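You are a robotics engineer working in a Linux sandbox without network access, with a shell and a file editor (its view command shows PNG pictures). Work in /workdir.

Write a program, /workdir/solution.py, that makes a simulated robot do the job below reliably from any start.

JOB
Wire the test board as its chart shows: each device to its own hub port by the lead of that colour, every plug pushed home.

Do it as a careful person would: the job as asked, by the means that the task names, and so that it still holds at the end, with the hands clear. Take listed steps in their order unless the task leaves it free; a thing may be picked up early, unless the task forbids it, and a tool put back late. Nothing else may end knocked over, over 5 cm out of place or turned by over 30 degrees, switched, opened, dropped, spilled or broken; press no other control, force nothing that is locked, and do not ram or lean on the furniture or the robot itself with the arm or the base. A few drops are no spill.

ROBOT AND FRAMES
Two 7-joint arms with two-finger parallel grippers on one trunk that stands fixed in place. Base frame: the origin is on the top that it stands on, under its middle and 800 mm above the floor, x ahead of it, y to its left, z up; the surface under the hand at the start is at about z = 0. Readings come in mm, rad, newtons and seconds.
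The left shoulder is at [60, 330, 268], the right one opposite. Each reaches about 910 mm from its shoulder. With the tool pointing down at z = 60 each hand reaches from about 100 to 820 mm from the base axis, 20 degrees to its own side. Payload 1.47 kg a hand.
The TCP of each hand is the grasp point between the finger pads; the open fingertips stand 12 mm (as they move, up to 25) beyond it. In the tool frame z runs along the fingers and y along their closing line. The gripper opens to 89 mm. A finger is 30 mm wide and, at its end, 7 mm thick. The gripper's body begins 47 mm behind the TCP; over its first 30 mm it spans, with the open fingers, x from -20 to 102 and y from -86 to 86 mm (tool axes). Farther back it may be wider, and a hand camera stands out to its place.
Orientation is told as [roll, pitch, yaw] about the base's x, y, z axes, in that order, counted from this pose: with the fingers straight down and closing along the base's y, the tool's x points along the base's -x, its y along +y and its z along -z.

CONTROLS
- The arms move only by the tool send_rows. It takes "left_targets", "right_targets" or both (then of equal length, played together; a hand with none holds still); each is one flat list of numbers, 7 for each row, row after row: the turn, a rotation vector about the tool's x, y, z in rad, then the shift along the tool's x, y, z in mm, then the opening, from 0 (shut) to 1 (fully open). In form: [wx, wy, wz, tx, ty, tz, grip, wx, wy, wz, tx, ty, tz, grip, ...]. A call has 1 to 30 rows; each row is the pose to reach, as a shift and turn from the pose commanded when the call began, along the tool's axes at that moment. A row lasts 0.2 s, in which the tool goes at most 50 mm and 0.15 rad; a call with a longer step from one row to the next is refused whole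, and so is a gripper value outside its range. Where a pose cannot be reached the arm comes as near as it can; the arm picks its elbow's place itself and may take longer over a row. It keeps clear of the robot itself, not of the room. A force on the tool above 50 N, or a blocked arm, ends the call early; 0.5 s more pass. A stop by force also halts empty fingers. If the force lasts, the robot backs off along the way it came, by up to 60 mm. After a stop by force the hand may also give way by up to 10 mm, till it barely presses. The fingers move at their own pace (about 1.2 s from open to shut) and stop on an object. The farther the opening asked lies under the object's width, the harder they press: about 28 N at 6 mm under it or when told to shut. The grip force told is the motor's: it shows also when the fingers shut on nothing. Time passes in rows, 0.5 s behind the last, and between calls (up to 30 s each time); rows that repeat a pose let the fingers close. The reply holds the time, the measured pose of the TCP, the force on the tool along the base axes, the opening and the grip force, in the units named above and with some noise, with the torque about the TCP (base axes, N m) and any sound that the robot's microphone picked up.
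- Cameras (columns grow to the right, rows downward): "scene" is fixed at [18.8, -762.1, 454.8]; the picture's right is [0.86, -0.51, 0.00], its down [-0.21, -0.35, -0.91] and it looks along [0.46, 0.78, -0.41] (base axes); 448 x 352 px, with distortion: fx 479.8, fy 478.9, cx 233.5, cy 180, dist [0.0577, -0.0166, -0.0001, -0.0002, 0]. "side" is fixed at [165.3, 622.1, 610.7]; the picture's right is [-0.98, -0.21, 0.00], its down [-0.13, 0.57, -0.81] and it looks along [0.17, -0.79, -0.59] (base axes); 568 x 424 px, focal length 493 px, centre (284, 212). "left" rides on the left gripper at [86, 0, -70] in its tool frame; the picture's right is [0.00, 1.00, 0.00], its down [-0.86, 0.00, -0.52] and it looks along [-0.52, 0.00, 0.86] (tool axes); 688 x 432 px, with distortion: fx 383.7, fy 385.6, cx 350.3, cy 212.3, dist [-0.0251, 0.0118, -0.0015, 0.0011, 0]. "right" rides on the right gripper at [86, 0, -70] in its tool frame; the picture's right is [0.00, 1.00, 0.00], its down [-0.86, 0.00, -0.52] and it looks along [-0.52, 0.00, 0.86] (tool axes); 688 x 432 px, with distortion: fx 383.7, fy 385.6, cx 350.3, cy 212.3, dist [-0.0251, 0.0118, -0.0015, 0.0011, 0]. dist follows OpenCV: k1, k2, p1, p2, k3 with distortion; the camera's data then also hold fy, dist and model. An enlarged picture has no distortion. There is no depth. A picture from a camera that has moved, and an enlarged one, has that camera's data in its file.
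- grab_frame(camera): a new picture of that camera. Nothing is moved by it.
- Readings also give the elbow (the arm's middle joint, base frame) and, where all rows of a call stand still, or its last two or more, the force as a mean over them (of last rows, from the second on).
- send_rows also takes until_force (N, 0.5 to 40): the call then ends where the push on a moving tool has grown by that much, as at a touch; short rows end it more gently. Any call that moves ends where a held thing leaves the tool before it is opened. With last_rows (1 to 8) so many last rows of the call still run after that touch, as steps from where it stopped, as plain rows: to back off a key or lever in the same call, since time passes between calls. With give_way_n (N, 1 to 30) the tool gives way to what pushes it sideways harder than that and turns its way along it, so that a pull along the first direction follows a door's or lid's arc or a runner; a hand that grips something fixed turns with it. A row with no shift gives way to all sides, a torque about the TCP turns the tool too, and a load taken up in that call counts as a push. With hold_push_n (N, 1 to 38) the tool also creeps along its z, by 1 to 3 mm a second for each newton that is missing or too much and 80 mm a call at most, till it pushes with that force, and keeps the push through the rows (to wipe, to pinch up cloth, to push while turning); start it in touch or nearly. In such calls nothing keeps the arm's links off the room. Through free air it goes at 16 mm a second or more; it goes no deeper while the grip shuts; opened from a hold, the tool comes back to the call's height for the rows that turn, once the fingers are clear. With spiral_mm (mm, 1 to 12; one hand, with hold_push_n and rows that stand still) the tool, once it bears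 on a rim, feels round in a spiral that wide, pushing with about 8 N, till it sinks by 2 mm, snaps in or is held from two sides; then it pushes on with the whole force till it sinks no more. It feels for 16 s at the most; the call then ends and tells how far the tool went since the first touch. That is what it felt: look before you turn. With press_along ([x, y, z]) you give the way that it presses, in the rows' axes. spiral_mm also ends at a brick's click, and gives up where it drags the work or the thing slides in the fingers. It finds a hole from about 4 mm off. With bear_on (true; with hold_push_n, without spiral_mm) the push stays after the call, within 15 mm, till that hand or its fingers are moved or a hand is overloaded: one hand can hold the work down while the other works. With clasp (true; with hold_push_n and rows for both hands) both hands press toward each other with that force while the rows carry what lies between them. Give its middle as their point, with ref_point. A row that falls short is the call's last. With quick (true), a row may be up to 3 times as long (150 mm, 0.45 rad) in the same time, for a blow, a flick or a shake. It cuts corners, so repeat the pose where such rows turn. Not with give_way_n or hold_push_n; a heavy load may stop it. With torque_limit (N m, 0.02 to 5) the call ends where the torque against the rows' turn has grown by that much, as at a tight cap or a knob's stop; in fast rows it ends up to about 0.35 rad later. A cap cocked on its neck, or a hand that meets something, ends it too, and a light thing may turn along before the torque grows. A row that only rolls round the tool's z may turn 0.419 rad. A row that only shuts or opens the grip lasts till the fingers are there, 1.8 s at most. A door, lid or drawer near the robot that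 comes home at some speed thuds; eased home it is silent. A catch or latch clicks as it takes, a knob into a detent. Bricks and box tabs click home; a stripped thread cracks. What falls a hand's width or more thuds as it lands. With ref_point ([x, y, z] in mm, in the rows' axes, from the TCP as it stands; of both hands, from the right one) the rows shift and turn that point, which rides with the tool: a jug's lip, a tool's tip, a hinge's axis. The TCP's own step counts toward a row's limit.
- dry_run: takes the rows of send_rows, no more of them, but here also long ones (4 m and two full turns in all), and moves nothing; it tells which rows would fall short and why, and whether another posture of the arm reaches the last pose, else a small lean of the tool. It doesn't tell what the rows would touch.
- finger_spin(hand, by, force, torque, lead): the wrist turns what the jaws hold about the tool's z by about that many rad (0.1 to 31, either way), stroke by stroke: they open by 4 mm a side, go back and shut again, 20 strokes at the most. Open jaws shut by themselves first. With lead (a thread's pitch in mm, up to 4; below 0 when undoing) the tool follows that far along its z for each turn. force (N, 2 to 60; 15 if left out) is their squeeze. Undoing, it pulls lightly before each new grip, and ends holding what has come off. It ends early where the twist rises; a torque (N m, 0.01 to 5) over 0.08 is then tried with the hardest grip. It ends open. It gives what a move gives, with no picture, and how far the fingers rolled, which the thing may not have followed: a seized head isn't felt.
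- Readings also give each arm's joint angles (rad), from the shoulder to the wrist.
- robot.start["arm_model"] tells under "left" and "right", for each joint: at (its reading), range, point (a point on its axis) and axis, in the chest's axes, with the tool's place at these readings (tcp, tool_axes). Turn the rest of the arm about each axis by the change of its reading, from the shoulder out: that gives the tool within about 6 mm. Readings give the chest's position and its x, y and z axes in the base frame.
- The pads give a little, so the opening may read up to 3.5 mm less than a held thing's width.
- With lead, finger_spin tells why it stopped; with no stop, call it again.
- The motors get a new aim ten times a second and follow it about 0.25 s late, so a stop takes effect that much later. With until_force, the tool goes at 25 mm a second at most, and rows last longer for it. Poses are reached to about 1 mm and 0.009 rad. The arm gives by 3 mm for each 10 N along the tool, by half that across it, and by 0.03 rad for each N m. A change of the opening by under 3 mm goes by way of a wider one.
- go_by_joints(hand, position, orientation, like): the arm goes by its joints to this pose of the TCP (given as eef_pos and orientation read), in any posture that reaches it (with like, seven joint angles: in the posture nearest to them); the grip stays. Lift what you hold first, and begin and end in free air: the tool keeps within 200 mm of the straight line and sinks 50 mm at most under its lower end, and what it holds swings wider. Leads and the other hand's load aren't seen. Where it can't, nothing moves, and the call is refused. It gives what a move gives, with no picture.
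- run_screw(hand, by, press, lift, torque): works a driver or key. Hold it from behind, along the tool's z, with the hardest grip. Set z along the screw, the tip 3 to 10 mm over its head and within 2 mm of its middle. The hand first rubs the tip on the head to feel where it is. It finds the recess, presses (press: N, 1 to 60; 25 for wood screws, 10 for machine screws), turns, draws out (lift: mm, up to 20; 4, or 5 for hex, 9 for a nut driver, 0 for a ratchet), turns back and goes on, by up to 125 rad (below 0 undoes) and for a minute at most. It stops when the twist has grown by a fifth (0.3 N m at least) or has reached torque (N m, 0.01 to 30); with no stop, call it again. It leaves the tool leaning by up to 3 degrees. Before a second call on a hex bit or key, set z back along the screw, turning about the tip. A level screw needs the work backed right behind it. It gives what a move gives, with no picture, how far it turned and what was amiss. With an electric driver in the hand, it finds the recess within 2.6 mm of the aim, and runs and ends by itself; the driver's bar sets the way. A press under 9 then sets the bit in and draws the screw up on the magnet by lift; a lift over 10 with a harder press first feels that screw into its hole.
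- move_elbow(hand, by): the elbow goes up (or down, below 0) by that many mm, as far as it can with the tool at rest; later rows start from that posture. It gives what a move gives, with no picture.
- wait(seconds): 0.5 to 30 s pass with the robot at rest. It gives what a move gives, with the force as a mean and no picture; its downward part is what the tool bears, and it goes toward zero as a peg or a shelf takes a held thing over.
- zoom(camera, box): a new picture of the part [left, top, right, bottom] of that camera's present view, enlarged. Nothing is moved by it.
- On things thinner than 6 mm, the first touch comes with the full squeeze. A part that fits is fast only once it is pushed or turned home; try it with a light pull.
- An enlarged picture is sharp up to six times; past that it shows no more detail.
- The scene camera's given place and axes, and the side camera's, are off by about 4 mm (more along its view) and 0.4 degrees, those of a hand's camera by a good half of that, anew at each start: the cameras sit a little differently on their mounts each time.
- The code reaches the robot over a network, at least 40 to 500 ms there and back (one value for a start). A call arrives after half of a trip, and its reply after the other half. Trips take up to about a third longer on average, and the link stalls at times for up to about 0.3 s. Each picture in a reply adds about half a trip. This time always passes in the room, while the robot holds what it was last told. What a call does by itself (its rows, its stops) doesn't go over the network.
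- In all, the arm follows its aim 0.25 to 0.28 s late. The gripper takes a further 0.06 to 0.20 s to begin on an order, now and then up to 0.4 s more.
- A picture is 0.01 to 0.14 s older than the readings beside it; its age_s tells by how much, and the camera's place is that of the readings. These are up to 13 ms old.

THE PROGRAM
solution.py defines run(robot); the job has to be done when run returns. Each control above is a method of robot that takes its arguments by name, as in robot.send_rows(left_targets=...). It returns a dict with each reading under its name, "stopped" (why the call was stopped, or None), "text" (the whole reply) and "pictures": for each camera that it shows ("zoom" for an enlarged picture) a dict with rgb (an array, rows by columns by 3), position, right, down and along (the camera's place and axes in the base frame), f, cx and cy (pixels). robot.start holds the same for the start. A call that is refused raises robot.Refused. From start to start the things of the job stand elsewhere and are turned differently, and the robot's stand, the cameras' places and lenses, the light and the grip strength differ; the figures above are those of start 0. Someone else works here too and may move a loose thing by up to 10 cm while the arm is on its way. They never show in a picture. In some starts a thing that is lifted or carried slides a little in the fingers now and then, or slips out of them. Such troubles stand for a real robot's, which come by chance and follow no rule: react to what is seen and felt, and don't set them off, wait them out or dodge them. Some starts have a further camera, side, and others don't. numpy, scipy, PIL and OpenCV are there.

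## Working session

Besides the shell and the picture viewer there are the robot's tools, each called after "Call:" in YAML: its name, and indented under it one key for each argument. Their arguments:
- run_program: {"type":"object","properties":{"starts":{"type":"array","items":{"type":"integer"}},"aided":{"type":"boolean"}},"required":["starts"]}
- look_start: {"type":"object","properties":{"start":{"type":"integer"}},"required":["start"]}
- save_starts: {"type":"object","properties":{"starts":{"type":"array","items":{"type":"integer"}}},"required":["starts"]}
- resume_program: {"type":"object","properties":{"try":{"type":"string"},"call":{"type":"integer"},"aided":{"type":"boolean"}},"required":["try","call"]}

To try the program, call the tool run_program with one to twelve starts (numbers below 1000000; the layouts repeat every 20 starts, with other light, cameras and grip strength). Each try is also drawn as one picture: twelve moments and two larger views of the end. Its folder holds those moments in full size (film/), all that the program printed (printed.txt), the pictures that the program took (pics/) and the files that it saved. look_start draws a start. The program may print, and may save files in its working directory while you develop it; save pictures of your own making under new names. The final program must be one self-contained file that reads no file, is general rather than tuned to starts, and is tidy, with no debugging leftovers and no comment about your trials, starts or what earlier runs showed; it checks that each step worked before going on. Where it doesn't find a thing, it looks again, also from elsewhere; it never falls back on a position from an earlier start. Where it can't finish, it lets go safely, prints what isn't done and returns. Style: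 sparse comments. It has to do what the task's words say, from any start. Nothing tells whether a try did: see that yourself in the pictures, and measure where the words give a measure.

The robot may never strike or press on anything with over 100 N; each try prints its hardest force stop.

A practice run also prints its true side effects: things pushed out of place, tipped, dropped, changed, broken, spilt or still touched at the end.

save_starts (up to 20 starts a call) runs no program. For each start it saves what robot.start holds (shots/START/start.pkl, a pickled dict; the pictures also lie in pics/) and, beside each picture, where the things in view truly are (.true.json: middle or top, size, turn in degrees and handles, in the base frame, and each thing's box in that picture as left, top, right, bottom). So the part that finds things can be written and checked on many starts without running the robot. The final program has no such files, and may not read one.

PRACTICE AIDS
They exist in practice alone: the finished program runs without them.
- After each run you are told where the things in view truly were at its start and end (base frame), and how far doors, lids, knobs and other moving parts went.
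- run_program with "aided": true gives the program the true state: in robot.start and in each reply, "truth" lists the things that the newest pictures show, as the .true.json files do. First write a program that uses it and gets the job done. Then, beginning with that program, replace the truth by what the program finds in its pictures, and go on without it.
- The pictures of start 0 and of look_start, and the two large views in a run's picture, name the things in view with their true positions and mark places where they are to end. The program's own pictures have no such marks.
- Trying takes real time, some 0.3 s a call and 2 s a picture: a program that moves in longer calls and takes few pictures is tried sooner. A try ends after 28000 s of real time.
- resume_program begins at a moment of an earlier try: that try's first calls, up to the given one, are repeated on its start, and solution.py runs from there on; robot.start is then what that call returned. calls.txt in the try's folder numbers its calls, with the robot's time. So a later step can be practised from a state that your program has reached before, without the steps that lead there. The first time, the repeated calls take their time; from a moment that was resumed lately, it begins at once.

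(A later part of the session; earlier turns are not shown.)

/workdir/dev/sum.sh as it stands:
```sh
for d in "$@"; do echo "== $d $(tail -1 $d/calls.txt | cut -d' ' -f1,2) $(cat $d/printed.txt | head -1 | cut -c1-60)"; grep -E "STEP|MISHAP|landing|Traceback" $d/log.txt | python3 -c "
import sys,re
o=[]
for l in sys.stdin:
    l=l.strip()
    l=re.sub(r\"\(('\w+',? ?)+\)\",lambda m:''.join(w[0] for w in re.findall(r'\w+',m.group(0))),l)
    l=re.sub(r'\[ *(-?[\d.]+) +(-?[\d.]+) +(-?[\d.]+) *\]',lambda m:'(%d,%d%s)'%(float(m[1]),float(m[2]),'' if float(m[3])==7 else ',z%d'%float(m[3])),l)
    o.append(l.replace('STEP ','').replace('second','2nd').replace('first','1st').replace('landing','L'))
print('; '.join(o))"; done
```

```bash
cd /workdir && cat src/f_job.py
```

```text
class Job:
    def __init__(self, robot):
        self.robot, self.hand = robot, Hand(robot, "right")
        self.board = self.chart = self.table = None
        self.latched, self.pressed = set(), set()
        self.misses, self.moved_aside = [], collections.Counter()

    def get_ready(self):
        left = Hand(self.robot, "left")
        left.follow([(np.r_[min(left.at[0], 380), left.at[1], 390], left.axes), (LEFT_PARKED, tool_axes())])
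        self.hand.move(np.r_[RIGHT_HOME[0], np.clip(self.hand.at[1], -400, -150), RIGHT_HOME[2]], tool_axes())
        if abs(self.hand.joints[-1] - RIGHT_POSTURE[-1]) > np.pi:
            self.hand.take_posture(RIGHT_POSTURE)

    def find_board(self):
        """Finds the sockets and calibrates the hand's camera on them; gives the views that it took."""
        hand = self.hand
        for x, y, z in ((180, -80, 330), (170, 30, 380), (200, -170, 390), (150, -60, 430)):
            views = [hand.look(np.array([x, y, z], float), np.array([x + 275, y, USUAL_SOCKET_HEIGHT]))]
            sockets = find_socket_row(views[0])
            if len(sockets) < 2 * len(COLOURS):
                continue
            board = Board(sockets)
            for gap, side, z, toward, lift in ((170, 150, 330, 130, -.12), (165, 160, 250, 160, .08), (185, 170, 190, 30, .08),
                                               (215, 0, 180, 0, .2), (185, -130, 190, -20, .08), (165, -130, 250, -150, .08),
                                               (165, -100, 330, -100, -.12)):
                views.append(hand.look(board.point(gap, side, z), board.point(0, toward, USUAL_SOCKET_HEIGHT), lift))
            for _ in range(2):
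                sockets, mount, counts, miss = adjust(views, sockets, hand.mount)
                hand.mount = mount if miss < 1 else hand.mount
            DEBUG("board", sockets, mount, counts, miss)
            if counts.min() >= 3 and miss < .5:
                self.board = Board(sockets)
                return [view.remounted(mount) for view in views]
        raise Trouble("the board's sockets weren't found")

    def learn_chart(self, face_views):
        board = self.board
        for gap, side, z in ((255, 0, 370), (290, 40, 390), (225, -30, 340), (255, 70, 330)):
            view = self.hand.look(board.point(gap, side, z), board.point(-95, side / 2, 240), .15)
            try:
                self.chart = read_chart(view, face_views, board.sockets)
                return
            except Trouble as trouble:
                reason = trouble
        raise reason

    def survey(self, attempt):
        """Looks at the table from three places, which differ from attempt to attempt."""
        hand, board = self.hand, self.board
        back, aside = SURVEY_SHIFTS[attempt % len(SURVEY_SHIFTS)]
        looks, seated = [], {}
        for gap, side, pitch in SURVEY_STATIONS[::1 if board.side(hand.at) < 0 else -1]:
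            hand.move(board.point(gap + back, side + aside, 370), tool_axes(0., pitch, board.yaw), opening=FULL_OPENING, rest=1)
            looks.append(ColourView(hand.picture(), hand.width))
            if side == 0 and (abs(hand.joints[2]) > .6 or abs(hand.joints[0] - RIGHT_POSTURE[0]) > .8):
                hand.take_posture(RIGHT_POSTURE)
        for colour, pair in self.chart.items():
            for socket in pair:
                home = board.home(colour, socket)
                plug = fit_plug(looks, home, flat=False)
                along, aside, above = home.axes @ (plug.at - home.at)
                DEBUG("seat?", colour, socket, round(plug.match, 2), np.array([along, aside, above]))
                if plug.match > (0 if socket in self.latched else .4) and -11 < along < 5 and abs(aside) < 4 and abs(above) < 7:
                    seated[socket] = plug
                if socket not in seated or along + above / 2 < (-4.5 if socket in self.pressed else -2.6):
                    self.latched.discard(socket)
        self.table = Table(looks, board, seated)
        DEBUG("table", self.table)

    def arcs(self):
        """The pairs of sockets that are joined."""
        return [pair for pair in self.chart.values() if set(pair) <= set(self.table.seated)]

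    def missed(self, plug):
        return sum(other.colour == plug.colour and level_distance(other.at, plug.at) < 15 for other in self.misses)

    def choose(self, plugs, tolerance):
        """The grasp for the handiest of these plugs, or None."""
        def bother(plug):
            side = self.board.side(plug.at)
            return (2 * self.missed(plug) + (plug.at[2] > HALF_WIDTH) + self.board.spanned(self.arcs(), plug.at, 10)
                    + (-abs(side) / 20 if self.table.snares(plug.colour) else side / 500))

        for plug in sorted(plugs, key=bother):
            if self.missed(plug) < 2 + tolerance // 20:
                ways = grasps(self.table, plug, tolerance)
                skip = self.missed(plug) % max(len(ways), 1)
                for grasp in ways[skip:] + ways[:skip]:
                    if self.hand.reaches([(grasp.above + 60 * UP, grasp.axes), (grasp.at, grasp.axes)]):
                        return grasp
        return None

    def guarded(self, path, step=20., limit=4.):
        """Goes along the path unless something is in the way or holds the lead back."""
        if not self.hand.follow(path, step, until_force=limit):
            self.latched.clear()
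            raise Mishap("the hand was stopped")

    def holds_plug(self):
        return abs(self.hand.width - 2 * HALF_WIDTH) < 1.3

    def take(self, grasp):
        """Looks closely and grips the plug."""
        hand, plug = self.hand, grasp.plug
        self.misses.append(plug)
        if not hand.follow([(grasp.above + 60 * UP, grasp.axes), (grasp.above, grasp.axes)], opening=grasp.opening, rest=2):
            raise Mishap("the plug is out of reach")
        close = fit_plug([ColourView(hand.picture(), hand.width)], plug)
        DEBUG("close", plug, close, grasp)
        if close.match < .4 or np.linalg.norm(close.at - plug.at) > 6:
            raise Mishap("the plug isn't where it was seen")
        made = grasp.of(close if plug.at[2] < 30 else Plug(plug.colour, close.at, plug.yaw))
        hand.move(made.at + 50 * UP, made.axes)
        self.guarded([(made.at + 12 * UP, made.axes)], step=5., limit=3.)
        hand.trust_reading()
        self.guarded([(made.at, made.axes)], step=4., limit=3.)
        hand.grip(0.)
        if not self.holds_plug():
            hand.grip(grasp.opening)
            raise Mishap("the plug isn't held")
        grasp.offset += np.array([heading(made.yaw), np.zeros(3), UP]) @ (hand.at - made.at)
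        return grasp

    def let_go(self):
        hand = self.hand
        hand.move(hand.at, opening=hand.opening)
        hand.grip(max(hand.opening, 24.))
        back = self.board.inward * (self.board.gap(hand.at) < 30)
        hand.follow([(hand.aim - 3 * back, hand.aim_axes), (hand.aim - 6 * back + 70 * UP, hand.aim_axes)], step=20.)

    def raised(self):
        """The hand's pose lifted over the seated plugs and clear of the devices."""
        hand = self.hand
        at = hand.aim + max(CARRY - hand.aim[2], 0.) * UP
        return at - max(0., 50 - self.board.gap(at)) * self.board.inward, hand.aim_axes

    def lay_down(self, grasp, place):
        hand = self.hand
        at, axes = grasp.holding(place)
        if not hand.follow([self.raised(), (at + 60 * UP, axes)], step=20., until_force=7.):
            at, axes = np.r_[self.raised()[0][:2], at[2]], hand.aim_axes
        hand.move(at + UP, axes, step=8., until_force=3.)
        self.let_go()

    def push_home(self, home, axes):
        """Pushes the held plug into the socket before it; tells whether it went in."""
        hand, inward = self.hand, self.board.inward
        hand.sounds = ""
        if not hand.move(home - 4 * inward, axes, step=2., until_force=10.):
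            hand.move(hand.at - inward)
            hand.move(hand.aim, rest=2, hold_push_n=22, spiral_mm=5, press_along=[-1, 0, 0])
            if "snap" not in hand.sounds and (home - hand.at) @ inward > 5:
                return False
        if "snap" not in hand.sounds:
            hand.move(hand.aim + ((home - hand.aim) @ inward + 8) * inward, step=2., until_force=25.)
        DEBUG("seated", hand.sounds, hand.at - home)
        return "snap" in hand.sounds or (home - hand.at) @ inward < 5

    def plug_in(self, grasp, socket):
        hand, inward = self.hand, self.board.inward
        home, axes = grasp.holding(self.board.home(grasp.plug.colour, socket))
        self.guarded([self.raised(), (np.r_[(home - 30 * inward)[:2], CARRY], axes), (home - 24 * inward, axes)], step=12.)
        hand.move(home - 18 * inward, step=3., rest=1)
        hand.trust_reading()
        if not self.holds_plug():
            raise Mishap("the plug was lost")
        if not self.push_home(home, axes):
            hand.move(hand.at - 15 * inward, step=4.)
            raise Mishap("the plug didn't find its socket")
        self.let_go()
        self.pressed.discard(socket)
        if "snap" in hand.sounds:
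            self.latched.add(socket)

    def seated_grasp(self, socket):
        seen = self.table.seated[socket]
        home = self.board.home(seen.colour, socket)
        return Grasp(Plug(seen.colour, home.point(min((seen.at - home.at) @ home.axes[0] + 1, 0)), home.yaw), along=-7., slack=9.)

    def press(self, socket):
        """Takes a plug that stands in its socket and pushes it till it stops."""
        hand, inward = self.hand, self.board.inward
        grasp = self.take(self.seated_grasp(socket))
        home, _ = grasp.holding(self.board.home(grasp.plug.colour, socket))
        hand.move(hand.aim + ((home - hand.aim) @ inward + 8) * inward, step=2., until_force=25.)
        DEBUG("pressed", socket, hand.at - home)
        if (home - hand.at) @ inward < 2.5:
            self.latched.add(socket)
            self.pressed.add(socket)
        self.let_go()

    def connect(self, grasp, socket=None):
        """Takes the plug to the socket; with none given, first lifts its lead out and lays it anew."""
        table, board, hand = self.table, self.board, self.hand
        plug, near = grasp.plug, grasp.plug.at
        self.take(grasp)
        try:
            if plug.at[2] > 30 and board.gap(plug.at) < 30:
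                hand.move(hand.aim - 22 * board.inward, step=2., until_force=20.)
            if socket is None:
                socket, place = landing(table, plug, self.chart[plug.colour])
                DEBUG("landing", socket, place.at, round(place.yaw, 2))
                self.guarded(lifting_path(table, grasp, hand.tips, self.arcs()))
                self.guarded(laying_path(board, hand.tips, place))
                table.plugs = [other for other in table.plugs if other.colour != plug.colour] + [place]
                near = board.sockets[socket] - 90 * board.inward
            self.plug_in(grasp, socket)
        except (Mishap, self.robot.Refused):
            if hand.width > CABLE_RADIUS:
                self.lay_down(grasp, resting_place(table, plug, near))
            raise

    def move_aside(self, order):
        """Lays a plug of a later lead out of the way, if wiring the first would bury it."""
        table, board = self.table, self.board
        for i, colour in enumerate(order[1:], 1):
            arcs = self.arcs() + [self.chart[other] for other in order[:i]]
            places = np.array([plug.at for plug in table.loose[colour]])
            buried = board.spanned(self.arcs(), places, 0).any()
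            if buried or self.moved_aside[colour] > 3 or not board.spanned([self.chart[order[0]]], places, ARC_MARGIN).any():
                continue
            for plug, spot in ways_out(table, colour, arcs)[:1]:
                grasp = self.choose([plug], TOLERANCES[1]) if level_distance(plug.at, spot) < LEAD_LENGTH / 2 else None
                if grasp:
                    DEBUG("STEP aside", colour, plug.at, spot)
                    self.moved_aside[colour] += 1
                    self.lay_down(self.take(grasp), resting_place(table, plug, spot, thrift=1.))
                    return True
        return False

    def advance(self, patient):
        """Does the next step, if it sees one; while `patient`, only one that undoes nothing and touches nothing else."""
        table = self.table
        empty = {colour: [socket for socket in pair if socket not in table.seated] for colour, pair in self.chart.items()}
        begun = [colour for colour in COLOURS if len(empty[colour]) == 1]
        for tolerance in TOLERANCES[:1 if patient else None]:
            for colour in begun:
                grasp = self.choose(table.loose[colour], tolerance)
                if grasp:
                    DEBUG("STEP second", colour, grasp.plug.at, empty[colour])
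                    self.connect(grasp, empty[colour][0])
                    return True
            if begun and patient:
                return False
            for socket, plug in table.seated.items():
                if plug.colour in begun and self.missed(plug) < 2:
                    DEBUG("STEP unplug", socket)
                    self.connect(self.seated_grasp(socket))
                    return True
            tried = set()
            for order in lead_orders(table, self.chart):
                if order and order[0] not in tried:
                    tried.add(order[0])
                    grasp = self.choose(table.loose[order[0]], tolerance)
                    if grasp:
                        DEBUG("STEP first", order, grasp.plug.at)
                        if not self.move_aside(order):
                            self.connect(grasp)
                        return True
        for socket in set(table.seated) - self.latched:
            DEBUG("STEP press", socket)
            self.press(socket)
            return True
        return False

    def wire(self):
        idle = 0
        for _ in range(45):
            self.survey(idle)
            if len(self.latched) == len(self.board.sockets):
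                return
            try:
                idle = 0 if self.advance(patient=idle == 0) else idle + 1
            except (Mishap, self.robot.Refused) as mishap:
                DEBUG("MISHAP", mishap)
                self.let_go()
            if idle > len(SURVEY_SHIFTS):
                raise Trouble("no plug that is left can be taken")
        raise Trouble("too many attempts failed")

    def undone(self):
        if not self.chart:
            return "no lead is wired"
        colours = [colour for colour, pair in self.chart.items() if not set(pair) <= self.latched]
        return "not wired for certain: " + ", ".join(colours)


def run(robot):
    job = Job(robot)
    try:
        job.get_ready()
        job.learn_chart(job.find_board())
        job.wire()
        print("All four leads are wired as the chart shows, every plug pushed home.")
    except (Trouble, robot.Refused) as trouble:
        print(f"Stopped, {trouble}; {job.undone()}.")
```

```bash
cd /workdir && ls runs/014_start136 | head -50; mkdir -p v; python3 dev/show.py v/a.png 3 0.66 $(ls runs/014_start136/table*.png | head -12); cat dev/show.py; cat dev/dbg.py
```

```text
calls.txt
film
film.png
log.txt
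pic001.pkl
pic002.pkl
pic003.pkl
pic004.pkl
pic005.pkl
pic006.pkl
pic007.pkl
pic008.pkl
pic009.pkl
pic010.pkl
pic011.pkl
pic012.pkl
pic013.pkl
pic014.pkl
pic015.pkl
pic016.pkl
pic017.pkl
pic018.pkl
pic019.pkl
pic020.pkl
pic021.pkl
pic022.pkl
pic023.pkl
pic024.pkl
pic025.pkl
pic026.pkl
pic027.pkl
pic028.pkl
pic029.pkl
pic030.pkl
pic031.pkl
pic032.pkl
pic033.pkl
pic034.pkl
pic035.pkl
pic036.pkl
pic037.pkl
pic038.pkl
pic039.pkl
pic040.pkl
pic041.pkl
pic042.pkl
pic043.pkl
pic044.pkl
pic045.pkl
pic046.pkl
import sys,cv2,numpy as np
# usage: show.py out cols scale files...
out,cols,sc=sys.argv[1],int(sys.argv[2]),float(sys.argv[3])
ims=[cv2.imread(f) for f in sys.argv[4:]]
H,W=ims[0].shape[:2]
r=[]
for f,i in zip(sys.argv[4:],ims):
    k=min(W/i.shape[1],H/i.shape[0])*sc
    i=cv2.resize(i,None,fx=k,fy=k,interpolation=cv2.INTER_AREA if k<1 else cv2.INTER_CUBIC)
    c=np.zeros((int(H*sc)+1,int(W*sc)+1,3),np.uint8); c[:i.shape[0],:i.shape[1]]=i[:c.shape[0],:c.shape[1]]
    cv2.putText(c,f.split('/')[-1][:-4],(3,14),0,0.5,(0,255,255),1); r.append(c)
while len(r)%cols: r.append(r[0]*0)
cv2.imwrite(out,np.vstack([np.hstack(r[i:i+cols]) for i in range(0,len(r),cols)]))


import time as _time, pickle as _pickle
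np.set_printoptions(suppress=True, precision=2, linewidth=220)
_LOG = open('log.txt', 'a', buffering=1) if __name__ != '__main__' else None
_STATE = {'truth': None, 'n': 0}
def LOG(*a):
    print(*a, file=_LOG)
def DEBUG(kind, *a):
    if kind == 'move':
        h, o = a; r = h.reading
        extra = [l for l in r['text'].split('\n') if not l.startswith(('left', 'right_', 'chest', 't:', 'truth', 'right joints allow'))]
        LOG('   mv', r['t'], h.side[0], h.aim.round(1), 'rpy', np.array(r[h.side + '_orientation']), 'err', (h.at - h.aim).round(1), (turn(h.aim_axes, h.axes) * 1000).round(),
            'F', np.array(r[h.side+'_wrist_force']), 'w', h.width, o or '', [e[:200] for e in extra] or '')
    elif kind == 'picture':
        h, r = a; t = r.get('truth')
        _STATE['truth'] = t['things'] if isinstance(t, dict) else t
        _STATE['n'] += 1
        LOG('   pic', _STATE['n'], r.get('t'), np.array(h.reading['right_joint angles']), 'cpu %.1f' % _time.process_time())
        _pickle.dump(dict(at=h.at, axes=h.axes, mount=h.mount, width=h.width, truth=_STATE['truth']), open('pic%03d.pkl' % _STATE['n'], 'wb'))
    elif kind == 'table':
        T = a[0]
        cv2.imwrite('table%03d.png' % _STATE['n'], draw_table(T, 1)[..., ::-1])
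        looks, T.looks = T.looks, None
        _pickle.dump(dict(plugs=[vars(p) for c in T.loose.values() for p in c], seated={k:vars(p) for k,p in T.seated.items()}, cables=T.cables, things=T.things, sockets=T.board.sockets), open('table%03d.pkl' % _STATE['n'], 'wb'))
        T.looks = looks
        LOG('table', _STATE['n'], ' | '.join('%s@%s' % (plugerr(p), p.at[:2].round()) for c in T.loose.values() for p in c), 'things', [t.round() for t in T.things][:4])
    elif kind == 'close':
        LOG('close', plugerr(a[0]), '->', plugerr(a[1]), a[2].along, round(a[2].yaw, 2), round(a[2].opening, 1))
    else:
        LOG(kind, *a)
def plugerr(p):
    ts = [t for t in _STATE['truth'] or [] if t['name'] == p.colour + ' plug']
    if not ts: return '%s %.2f' % (p.colour[0], p.match)
    t = min(ts, key=lambda t: np.linalg.norm(p.at - t['centre']))
    return '%s %.2f %s %.0f' % (p.colour[0], p.match, np.round(p.point(-1) - t['centre']).astype(int), np.degrees(wrap(p.yaw - np.radians(t['yaw'] + 90))))
```

View /workdir/v/a.png

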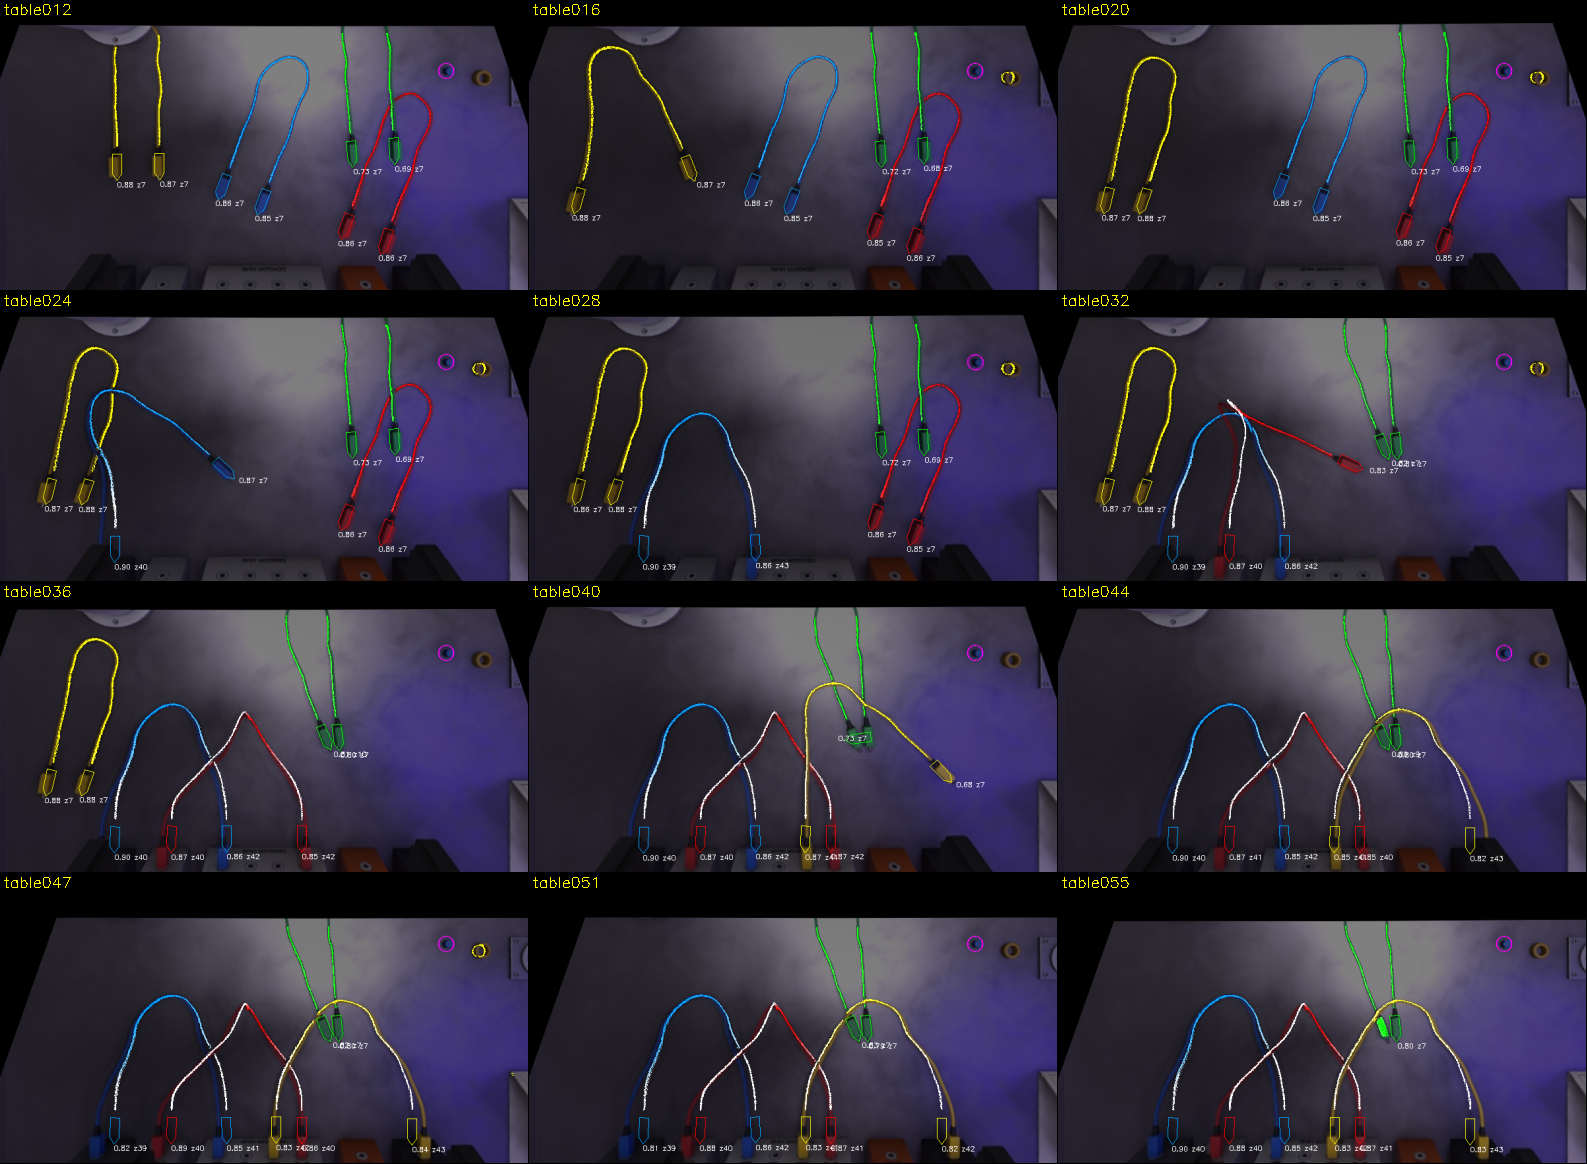

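```bash
cd /workdir && grep -n "STEP first ('red'" -A32 runs/014_start136/log.txt | cut -c1-260; echo; grep -n "STEP first ('green'" -A14 runs/014_start136/log.txt | cut -c1-300 | head -50
```

```text
171:STEP first ('red', 'green', 'yellow') [416.16  73.31   7.  ]
172-   mv 277.2 r [411.4  75.  125.5] rpy [-0.01 -0.   -0.34] err [ 1.   0.4 -0.2] [ 5. -4.  3.] F [-0.9  1.  -0.4] w 24.6  ['stops so far: 1, the hardest at 55 N']
173-   pic 29 None [ 1.36  0.39 -0.56  1.9   0.25  0.92 -2.12] cpu 35.8
174-close r 0.85 [1 0 0] 1 -> r 0.93 [ 1 -1  0] -0 -5.0 -0.34 25.0
175-   mv 278.8 r [411.6  74.5  80.5] rpy [ 0.    0.   -0.35] err [ 0.5 -1.1 -0.1] [-4.  0. -3.] F [-0.2  0.1  0.7] w 24.6  ['stops so far: 1, the hardest at 55 N']
176-   mv 281.2 r [411.6  74.5  42.5] rpy [ 0.    0.   -0.36] err [-0.2  0.   0.8] [-0.  2.  4.] F [-0.4 -0.4  0.3] w 24.6 {'until_force': 3.0} ['stops so far: 1, the hardest at 55 N']
177-   mv 282.8 r [411.6  74.5  30.5] rpy [ 0.    0.   -0.35] err [0.  1.1 0.2] [-2.  2. -5.] F [0.5 0.  0.4] w 24.6 {'until_force': 3.0} ['stops so far: 1, the hardest at 55 N']
178-   mv 284.2 r [411.6  75.   30.6] rpy [ 0.    0.   -0.35] err [0.  0.5 0.2] [ 1.  1. -2.] F [-0.2 -0.2  0.9] w 14.1  ['stops so far: 1, the hardest at 55 N']
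179-landing 6 [344.97 -53.85   7.  ] 0.7
180-   mv 304.9 r [355.    4.6 413.8] rpy [ 0.   -0.01 -0.1 ] err [ 0.2 -0.1 -0.1] [ 0. -5.  7.] F [-0.7 -1.  -0.3] w 14.1 {'until_force': 4.0} ['stops so far: 1, the hardest at 55 N']
181-   mv 311.7 r [405.7   5.8 547.5] rpy [ 0.32 -0.32 -0.05] err [-0.4  1.3 -0.6] [ 3. -4. -2.] F [ 0.   0.8 -0.3] w 14.1 {'until_force': 4.0} ['stops so far: 1, the hardest at 55 N']
182-   mv 330.1 r [ 240.  -196.4  265. ] rpy [0. 0. 0.] err [-0.3  1.  -1. ] [-2.  2. -0.] F [-0.2 -0.5  1.1] w 14.1 {'until_force': 4.0} ['stops so far: 1, the hardest at 55 N']
183-   mv 342.1 r [ 410.7 -250.6   64.6] rpy [ 0. -0.  0.] err [-0.3 -0.6  0.5] [-2. -4. -0.] F [ 0.1 -0.1 -0.7] w 14.1 {'until_force': 4.0} ['stops so far: 1, the hardest at 55 N']
184-   mv 343.7 r [ 416.7 -250.6   64.6] rpy [ 0. -0.  0.] err [-0.1 -0.2  0.3] [-1. -2. -0.] F [-0.1  0.6  0.6] w 14.1  ['stops so far: 1, the hardest at 55 N']
185-   mv 346.1 r [ 430.7 -250.6   64.6] rpy [0.   0.01 0.  ] err [-2.5  0.2 -0.7] [ 0. 10. -3.] F [-2.8  2.5 -0.5] w 14.1 {'until_force': 10.0} ['stops so far: 1, the hardest at 55 N']
186-   mv 348.2 r [ 442.7 -250.6   64.6] rpy [-0.    0.02  0.  ] err [-6.7  0.4 -0.6] [ 2. 19. -3.] F [-14.1   0.7   4.5] w 14.1 {'until_force': 25.0} ['heard: snap', 'stops so far: 1, the hardest at 55 N']
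187-seated heard: snap [ 1.34  0.44 -0.64]
188-   mv 349.2 r [ 436.  -250.2   64. ] rpy [0.   0.01 0.  ] err [-0.3  0.  -0.3] [ 0.  5. -2.] F [ 1.7  1.5 -1.4] w 14.1  ['stops so far: 1, the hardest at 55 N']
189-   mv 350.4 r [ 435.8 -250.2   63.8] rpy [-0.01  0.    0.  ] err [-1.1 -0.2 -0.1] [ 9.  0. -1.] F [ 0.2 -0.5  0.8] w 24.0  ['stops so far: 1, the hardest at 55 N']
190-   mv 352.2 r [ 429.3 -250.3  133.8] rpy [-0.01  0.    0.  ] err [-1.3 -1.   0.2] [ 3. -1. -1.] F [-0.9  0.1  0.1] w 24.0  ['stops so far: 1, the hardest at 55 N']
191-   mv 354.6 r [ 280.  -280.7  370. ] rpy [0.   0.27 0.  ] err [0.6 0.6 2.6] [-1. -3. -2.] F [0.3 0.  0.6] w 88.2  ['stops so far: 1, the hardest at 55 N']
192-   pic 30 None [ 1.25 -0.85 -0.61  2.12 -0.27  1.95 -2.37] cpu 36.1
193-   mv 357.2 r [ 220.  -110.7  370. ] rpy [ 0.    0.15 -0.  ] err [ 0.9  1.2 -1.2] [-2. -0.  2.] F [ 0.9 -0.6  0.8] w 88.2  ['stops so far: 1, the hardest at 55 N']
194-   pic 31 None [ 1.36 -0.65 -0.34  2.16 -0.07  1.67 -2.05] cpu 36.2
195-   mv 359.6 r [280.   59.3 370. ] rpy [ 0.    0.27 -0.  ] err [1.9 0.3 0.1] [-1. -0.  3.] F [-0.1 -0.3  0.1] w 88.2  ['stops so far: 1, the hardest at 55 N']
196-   pic 32 None [ 1.4   0.04 -0.48  1.58  0.24  1.69 -2.22] cpu 36.3
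197-seat? red 2 -0.93 [ 55.48 -22.39 -48.  ]
198-seat? red 6 0.87 [-0.5  -0.75 -0.62]
199-seat? yellow 3 -0.47 [ 33.46 -43.32  -2.  ]
200-seat? yellow 0 -0.49 [  9.15  58.66 -12.  ]
201-seat? green 4 -0.24 [  5.07 -37.15  -8.  ]
202-seat? green 1 -0.36 [ 35.58   3.74 -11.  ]
203-seat? blue 5 0.86 [-0.37 -0.25  0.88]

321:STEP first ('green',) [285.24  -0.06   7.  ]
322-   mv 563.1 r [275.3  -0.9 125.5] rpy [ 0.   -0.    0.08] err [0.9 0.2 0.9] [ 0. -2.  2.] F [ 0.3 -0.7 -0.3] w 18.9  ['stops so far: 1, the hardest at 55 N']
323-   pic 48 None [ 1.32 -0.1  -0.33  2.47 -0.05  0.77 -2.19] cpu 50.8
324-close g 0.80 [ 0 -1  0] 179 -> g 0.89 [ 1 -1  0] 180 -10.0 0.08 19.0
325-   mv 564.9 r [275.6  -0.4  80.5] rpy [-0.   0.   0.1] err [0.2 0.3 0.5] [2. 0. 1.] F [-0.9 -1.  -0.4] w 18.9  ['stops so far: 1, the hardest at 55 N']
326-   mv 567.2 r [275.6  -0.4  42.5] rpy [-0.    0.    0.09] err [-0.   0.8 -0.5] [2. 0. 3.] F [-0.6 -0.8 -0.1] w 18.9 {'until_force': 3.0} ['stops so far: 1, the hardest at 55 N']
327-   mv 568.6 r [275.6  -0.4  30.5] rpy [-0.  -0.   0.1] err [ 0.2 -0.3  8.6] [ 2. -2.  2.] F [ 1.2 -0.4  0.8] w 18.9 {'until_force': 3.0} ['stops so far: 1, the hardest at 55 N', "stopped in row 3 (right hand): the force on the tool changed by as much as was asked; the commanded pose now lies on 
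328-MISHAP the hand was stopped
329-   mv 569.5 r [275.8  -0.7  39.1] rpy [-0.  -0.   0.1] err [0. 0. 0.] [-0.  0. -0.] F [1.  0.6 0.1] w 18.9  ['stops so far: 1, the hardest at 55 N']
330-   mv 570.7 r [275.8  -0.7  39.1] rpy [-0.  -0.   0.1] err [ 0.   0.  -0.1] [-1. -0. -9.] F [0.7 0.4 0.4] w 23.8  ['stops so far: 1, the hardest at 55 N']
331-   mv 572.5 r [275.8  -0.7 109. ] rpy [ 0.  -0.   0.1] err [ 1.6  0.8 -0.5] [-2. -0. -4.] F [-0.3 -0.2  0. ] w 23.8  ['stops so far: 1, the hardest at 55 N']
332-   mv 574.9 r [310.  114.3 370. ] rpy [0.01 0.27 0.  ] err [-0.4 -0.8  1.3] [-6.  0. -2.] F [ 0.2 -0.3  0.2] w 88.6  ['stops so far: 1, the hardest at 55 N']
333-   pic 49 None [ 1.22  0.28 -0.35  1.29  0.31  1.76 -2.23] cpu 50.9
334-   mv 577.2 r [250.  -55.7 370. ] rpy [ 0.    0.15 -0.  ] err [ 0.3  1.  -0.1] [-0.  5.  2.] F [-0.4  0.4 -0.1] w 88.6  ['stops so far: 1, the hardest at 55 N']
335-   pic 50 None [ 1.26 -0.41 -0.29  2.01  0.01  1.62 -2.14] cpu 51.0
--
347:STEP first ('green',) [285.13  -0.06   7.  ]
348-   mv 585.5 r [280.1  -0.5 125.5] rpy [0.   0.   0.08] err [ 1.5 -1.5 -0.2] [-2. -0.  0.] F [ 0.3 -0.6  0.3] w 18.6  ['stops so far: 1, the hardest at 55 N']
349-   pic 52 None [ 1.29 -0.09 -0.32  2.46 -0.04  0.77 -2.22] cpu 53.3
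350-close g 0.79 [ 0 -1  0] 179 -> g 0.89 [1 0 0] 180 -5.0 0.08 19.0
351-   mv 587.0 r [281.    0.4  80.5] rpy [-0.01  0.    0.1 ] err [1.1 0.  0.8] [7. 0. 1.] F [-0.1 -0.3 -0.3] w 18.6  ['stops so far: 1, the hardest at 55 N']
352-   mv 589.4 r [281.    0.4  42.5] rpy [0.  0.  0.1] err [-1.  -0.6 -1. ] [-4. -0.  1.] F [0.5 0.7 0.2] w 18.6 {'until_force': 3.0} ['stops so far: 1, the hardest at 55 N']
353-   mv 590.7 r [281.    0.4  30.5] rpy [0.   0.   0.09] err [-1.  -0.4  8.7] [-2. -0.  3.] F [ 0.5 -0.9  0.5] w 18.7 {'until_force': 3.0} ['stops so far: 1, the hardest at 55 N', "stopped in row 3 (right hand): the force on the tool changed by as much as was asked; the commanded pose now lies on 
354-MISHAP the hand was stopped
355-   mv 591.7 r [280.    0.   39.2] rpy [0.  0.  0.1] err [1.  0.3 0. ] [-2.  0. -2.] F [-0.7 -0.3  0.5] w 18.4  ['stops so far: 1, the hardest at 55 N']
356-   mv 592.8 r [280.5   0.2  39.2] rpy [-0.01  0.    0.1 ] err [ 0.6  0.2 -0.1] [ 8. -0. -1.] F [-0.2 -0.2  0.2] w 23.6  ['stops so far: 1, the hardest at 55 N']
357-   mv 594.6 r [280.8   0.3 109.2] rpy [-0.01  0.    0.1 ] err [ 0.9 -1.5 -0.2] [ 4. -0. -1.] F [ 0.3 -1.   0.5] w 23.6  ['stops so far: 1, the hardest at 55 N']
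358-   mv 597.0 r [310.  114.3 370. ] rpy [0.   0.27 0.01] err [-0.6  0.3  0.2] [-1.  0. -9.] F [-0.1  0.1  0.4] w 88.8  ['stops so far: 1, the hardest at 55 N']
359-   pic 53 None [ 1.21  0.28 -0.33  1.28  0.3   1.76 -2.24] cpu 53.5
360-   mv 599.4 r [250.  -55.7 370. ] rpy [0.   0.15 0.  ] err [ 2.2 -0.5 -1.7] [ 0. -2. -2.] F [-0.4 -0.3 -0.5] w 88.8  ['stops so far: 1, the hardest at 55 N']
361-   pic 54 None [ 1.21 -0.41 -0.26  2.02  0.02  1.61 -2.17] cpu 53.6
--
373:STEP first ('green',) [285.37  -0.04   7.  ]
374-   mv 607.1 r [275.4  -0.9 125.5] rpy [-0.    0.    0.08] err [-1.3  0.8  1.6] [2. 0. 2.] F [0.5 0.7 0.3] w 18.9  ['stops so far: 1, the hardest at 55 N']
375-   pic 56 None [ 1.26 -0.1  -0.26  2.47 -0.04  0.78 -2.2 ] cpu 55.5
376-close g 0.80 [ 0 -1  0] 180 -> g 0.89 [0 0 0] -179 -10.0 0.08 19.0
377-   mv 608.8 r [275.5  -0.2  80.5] rpy [-0.    0.    0.11] err [-0.4  0.6  0.6] [ 3.  4. -1.] F [ 0.4 -0.2 -0.2] w 18.9  ['stops so far: 1, the hardest at 55 N']
378-   mv 611.2 r [275.5  -0.2  42.5] rpy [ 0.   -0.    0.11] err [-0.5 -0.6 -1.2] [-3. -3. -2.] F [ 0.9 -0.1 -0.7] w 18.9 {'until_force': 3.0} ['stops so far: 1, the hardest at 55 N']
379-   mv 612.5 r [275.5  -0.2  30.5] rpy [ 0.   -0.01  0.11] err [-0.7  0.6  8.7] [-3. -5. -2.] F [0.2 0.8 0.9] w 19.4 {'until_force': 3.0} ['stops so far: 1, the hardest at 55 N', "stopped in row 3 (right hand): the force on the tool changed by as much as was asked; the commanded pose now lies on 
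380-MISHAP the hand was stopped
381-   mv 613.5 r [274.8   0.4  39.2] rpy [ 0.   -0.01  0.11] err [1. 0. 0.] [ 0. -0.  2.] F [-0.5  0.5 -0.4] w 18.7  ['stops so far: 1, the hardest at 55 N']
382-   mv 614.7 r [275.3   0.4  39.2] rpy [0.   0.   0.11] err [0.6 0.1 0. ] [0. 8. 1.] F [0.2 0.4 0.3] w 24.1  ['stops so far: 1, the hardest at 55 N']
383-   mv 616.5 r [275.6   0.4 109.2] rpy [ 0.   -0.    0.11] err [ 0.1  0.4 -0.3] [ 3. -1.  0.] F [ 0.5 -0.2 -1.1] w 24.1  ['stops so far: 1, the hardest at 55 N']
384-   mv 618.9 r [310.  114.3 370. ] rpy [ 0.    0.27 -0.  ] err [ 1.7 -1.1 -0.8] [-4. -0.  2.] F [0.8 0.  0.2] w 88.8  ['stops so far: 1, the hardest at 55 N']
385-   pic 57 None [ 1.17  0.28 -0.29  1.29  0.29  1.75 -2.22] cpu 55.7
386-   mv 621.3 r [250.  -55.7 370. ] rpy [0.   0.15 0.  ] err [ 0.7 -1.9 -1.1] [ 0.  2. -0.] F [0.6 0.4 0.4] w 88.8  ['stops so far: 1, the hardest at 55 N']
387-   pic 58 None [ 1.16 -0.41 -0.22  2.02  0.04  1.61 -2.18] cpu 55.8
--
582:STEP first ('green',) [285.19  -0.18   7.  ]
583-   mv 791.5 r [275.2  -0.8 125.5] rpy [-0.01  0.    0.06] err [ 0.8 -0.6  0.4] [7. 4. 4.] F [0.  0.  0.3] w 18.7  ['stops so far: 1, the hardest at 55 N']
```

```bash
cd /workdir && bash dev/sum.sh runs/014_start1{21,23,25,27,28,29,33,34,35,37,38}
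```

```text
== runs/014_start121 240 631.2 All four leads are wired as the chart shows, every plug push
1st brgy (339,-177); aside yellow (352,-310) (351,-383); 1st brgy (339,-177); aside yellow (329,-250) (349,-333); 1st brgy (339,-177); L 7 (344,-115) 0.59; 2nd blue (320,-124) [5]; 1st rgy (355,-14); L 6 (344,-1) 0.7; 2nd red (326,-7) [2]; 1st gy (395,192); L 4 (345,79) 0.55; 2nd green (315,67) [1]; 1st y (354,-382); L 3 (345,168) 0.75; 2nd yellow (342,171) [0]
== runs/014_start123 243 647.2 All four leads are wired as the chart shows, every plug push
1st brgy (343,-124); aside yellow (313,-274) (349,-383); 1st brgy (343,-124); aside yellow (282,-218) (349,-333); 1st brgy (343,-124); L 7 (344,-115) 0.59; 2nd blue (317,-123) [5]; 1st rgy (394,47); L 6 (354,-10) 0.67; 2nd red (340,-10) [2]; 1st gy (387,140); L 4 (344,79) 0.55; 2nd green (320,68) [1]; 1st y (353,-383); L 3 (343,168) 0.75; 2nd yellow (344,174) [0]
== runs/014_start125 237 633.5 All four leads are wired as the chart shows, every plug push
1st brgy (335,-152); aside yellow (310,-275) (349,-384); 1st brgy (335,-153); aside yellow (322,-212) (350,-334); 1st brgy (335,-153); L 7 (345,-116) 0.59; 2nd blue (324,-122) [5]; 1st rgy (382,0); L 6 (345,-2) 0.7; 2nd red (329,-5) [2]; 1st gy (407,114); L 4 (345,78) 0.55; 2nd green (323,70) [1]; 1st y (355,-382); L 3 (345,167) 0.75; 2nd yellow (343,168) [0]
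== runs/014_start127 240 628.0 All four leads are wired as the chart shows, every plug push
1st brgy (363,-143); aside yellow (289,-289) (349,-385); 1st brgy (363,-143); aside yellow (322,-225) (349,-335); 1st brgy (363,-144); L 7 (344,-125) 0.56; 2nd blue (320,-132) [5]; 1st rgy (388,-36); L 6 (344,-3) 0.7; 2nd red (325,-12) [2]; 1st gy (366,98); L 4 (344,77) 0.55; 2nd green (322,76) [1]; 1st y (352,-386); L 3 (344,166) 0.75; 2nd yellow (339,167) [0]
== runs/014_start128 239 593.7 All four leads are wired as the chart shows, every plug push
1st brgy (361,-171); aside yellow (399,-319) (399,-385); 1st brgy (361,-171); aside yellow (405,-255) (405,-335); 1st brgy (360,-170); L 7 (344,-142) 0.5; 2nd blue (321,-143) [5]; 1st rgy (407,-46); L 6 (345,-12) 0.67; 2nd red (327,-20) [2]; 1st gy (360,82); L 4 (345,77) 0.55; 2nd green (323,75) [1]; 1st y (387,-388); L 3 (345,166) 0.75; 2nd yellow (341,165) [0]
== runs/014_start129 319 807.7 All four leads are wired as the chart shows, every plug push
1st brgy (339,-164); aside yellow (371,-225) (371,-386); 1st brgy (339,-164); aside yellow (399,-183) (399,-335); 1st brgy (339,-164); L 7 (344,-118) 0.59; 2nd blue (325,-126) [5]; 1st rgy (384,-11); L 6 (354,-20) 0.64; 2nd red (339,-23) [2]; 1st gy (273,41); MISHAP the hand was stopped; 1st gy (260,72); L 4 (344,76) 0.55; 2nd green (316,59) [1]; 1st y (366,-385); L 3 (344,166) 0.75; 2nd yellow (327,110) [0]; press 2; press 5; press 6; press 7
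== runs/014_start133 238 691.8 All four leads are wired as the chart shows, every plug push
1st brgy (312,-133); aside yellow (364,-267) (364,-335); 1st brgy (316,-137); aside yellow (360,-199) (360,-285); 1st brgy (332,-195); L 7 (345,-66) 0.59; 2nd blue (323,-70) [5]; 1st rgy (406,25); L 6 (355,30) 0.64; 2nd red (348,31) [2]; 1st gy (294,69); L 4 (344,128) 0.55; 2nd green (332,131) [1]; 1st y (334,-273); L 3 (344,217) 0.75; 2nd yellow (357,232) [0]
== runs/014_start134 241 615.4 All four leads are wired as the chart shows, every plug push
1st brgy (335,-273); aside yellow (301,-395) (349,-484); 1st brgy (334,-277); aside yellow (351,-338) (351,-434); 1st brgy (342,-279); L 7 (334,-232) 0.53; 2nd blue (305,-232,z10) [5]; 1st rgy (378,-146); L 6 (354,-94) 0.73; 2nd red (333,-119) [2]; 1st gy (299,-38); L 4 (344,-21) 0.55; 2nd green (319,-26) [1]; 1st y (341,-360); L 3 (344,67) 0.75; 2nd yellow (333,56) [0]
== runs/014_start135 239 598.2 All four leads are wired as the chart shows, every plug push
1st brgy (336,-144); aside yellow (342,-294) (348,-384); 1st brgy (336,-144); aside yellow (339,-230) (348,-334); 1st brgy (336,-144); L 7 (343,-115) 0.59; 2nd blue (321,-122) [5]; 1st rgy (402,-27); L 6 (343,-2) 0.7; 2nd red (326,-8) [2]; 1st gy (352,190); L 4 (343,79) 0.55; 2nd green (311,65) [1]; 1st y (352,-382); L 3 (343,168) 0.75; 2nd yellow (341,167) [0]
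== runs/014_start137 220 589.2 All four leads are wired as the chart shows, every plug push
1st brgy (384,-174); aside yellow (284,-201) (349,-385); 1st brgy (384,-174); L 5 (344,-288) -0.6; 2nd blue (308,-261) [7]; 1st rgy (419,33); L 6 (344,-4) 0.7; 2nd red (323,-13) [2]; 1st gy (274,67); L 4 (344,77) 0.55; 2nd green (325,75) [1]; 1st y (354,-384); L 3 (344,166) 0.75; 2nd yellow (342,166) [0]
== runs/014_start138 388 870.1 All four leads are wired as the chart shows, every plug push
1st brgy (398,-179); aside yellow (292,-252) (349,-384); 1st brgy (399,-180); aside yellow (326,-188) (349,-334); 1st brgy (401,-179); L 7 (334,-133) 0.53; 2nd blue (314,-165,z9) [5]; 1st rgy (378,-47); L 6 (344,-3) 0.7; 2nd red (327,-12) [2]; 1st gy (334,137); L 4 (344,78) 0.55; 2nd green (316,55) [1]; 1st y (325,-352); MISHAP the hand was stopped; 1st y (354,-351); MISHAP the hand was stopped; 1st y (323,-352); MISHAP the hand was stopped; 1st y (355,-351); L 3 (344,167) 0.75; 2nd yellow (341,168) [0]; press 1; press 2; press 4; press 5; press 6; press 7
```

```bash
cd /workdir && n=$(grep -n "stops so far" runs/014_start136/log.txt | head -1 | cut -d: -f1); sed -n "$((n-10)),$((n+6))p" runs/014_start136/log.txt | cut -c1-520; grep -l "stops so far" runs/01[234]*/log.txt
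```

```text
   mv 144.4 r [ 329.5 -170.9   30.5] rpy [ 0.    0.   -0.36] err [ 0.2 -0.5  0. ] [ 0. -0.  2.] F [ 0.6  0.3 -0.1] w 25.1 {'until_force': 3.0} 
   mv 145.9 r [ 329.6 -171.1   30.5] rpy [ 0.   -0.   -0.36] err [ 0.3 -0.2  0.2] [-2. -2.  1.] F [0.7 0.  0.8] w 13.8  
landing 7 [ 344.96 -167.54    7.  ] 0.59
   mv 166.9 r [ 350.4 -113.   454.1] rpy [ 0.01 -0.02  0.  ] err [ 2.1 -1.3 -0.1] [ 1. -1. -4.] F [-0.3 -0.1 -0.6] w 13.8 {'until_force': 4.0} 
   mv 171.6 r [ 373.  -114.6  549.7] rpy [ 0.08 -0.11  0.  ] err [ 1.9 -1.3 -0.8] [-2.  3. -5.] F [-0.2  0.4 -0.8] w 13.8 {'until_force': 4.0} 
   mv 189.9 r [ 245.4 -277.3  265. ] rpy [-0.  0.  0.] err [-1.1 -0.4 -0.4] [ 2. -0. -0.] F [-0.4 -0.3  0. ] w 13.8 {'until_force': 4.0} 
   mv 201.8 r [ 411.5 -335.5   64.6] rpy [0. 0. 0.] err [ 0.5  1.4 -0.1] [-0.  0. -0.] F [-0.1 -0.1  0.6] w 13.8 {'until_force': 4.0} 
   mv 203.2 r [ 417.5 -335.5   64.6] rpy [-0.  0.  0.] err [ 0.2  0.7 -0.5] [ 2. -0. -0.] F [0.2 1.  0. ] w 13.8  
   mv 205.6 r [ 431.5 -335.5   64.6] rpy [0.   0.01 0.  ] err [-4.4  0.1 -0.7] [-2.  7. -2.] F [ 0.8  0.6 -5.6] w 13.8 {'until_force': 10.0} ["stopped in row 7 (right hand): the force on the tool changed by as much as was asked; the commanded pose now lies on the row's line, as far along as the tool got"]
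   mv 206.6 r [ 426.1 -335.4   63.9] rpy [0. 0. 0.] err [0.8 0.1 1.4] [ 2. -4. -0.] F [-1.   0.7 -0.2] w 13.8  
   mv 209.8 r [ 426.5 -335.3   64.6] rpy [0.01 0.04 0.  ] err [12.  -0.2 -0.9] [-11.  37.   2.] F [-5.4  1.2  5.4] w 13.8 {'hold_push_n': 22, 'spiral_mm': 5, 'press_along': [-1, 0, 0]} ['the right tool went since the first touch: [7.6, -0.1, -1.0]', 'heard: snap', 'stops so far: 1, the hardest at 55 N', 'stopped in row 3 (right hand): the force on the tool passed its limit at 55 N (the readings are from after the stop); the commanded pose is now the measured one']
seated heard: snap [ 3.04  0.04 -0.94]
   mv 210.8 r [ 438.5 -335.5   63.7] rpy [0.01 0.04 0.  ] err [0. 0. 0.] [ 0. -0.  0.] F [-5.2  0.8  2.6] w 13.8  ['stops so far: 1, the hardest at 55 N']
   mv 212.6 r [ 438.5 -335.5   63.7] rpy [0.01 0.04 0.  ] err [ 0.   0.5 -0.2] [ 0. -2. -0.] F [-2.4  1.9 -0.4] w 23.5  ['stops so far: 1, the hardest at 55 N']
   mv 214.4 r [ 432.5 -335.5  133.7] rpy [0.01 0.04 0.  ] err [-0.  -0.6 -0.1] [ 0. -2. -0.] F [-0.3 -0.3  0.2] w 24.0  ['stops so far: 1, the hardest at 55 N']
   mv 216.8 r [ 280.  -280.7  370. ] rpy [-0.    0.27  0.  ] err [0.3 0.1 0.5] [ 4. -1. -3.] F [ 0.8 -0.6 -0.3] w 88.9  ['stops so far: 1, the hardest at 55 N']
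   pic 22 None [ 0.97 -0.73 -0.49  2.13 -0.18  1.9  -2.56] cpu 25.9
runs/014_start136/log.txt
```

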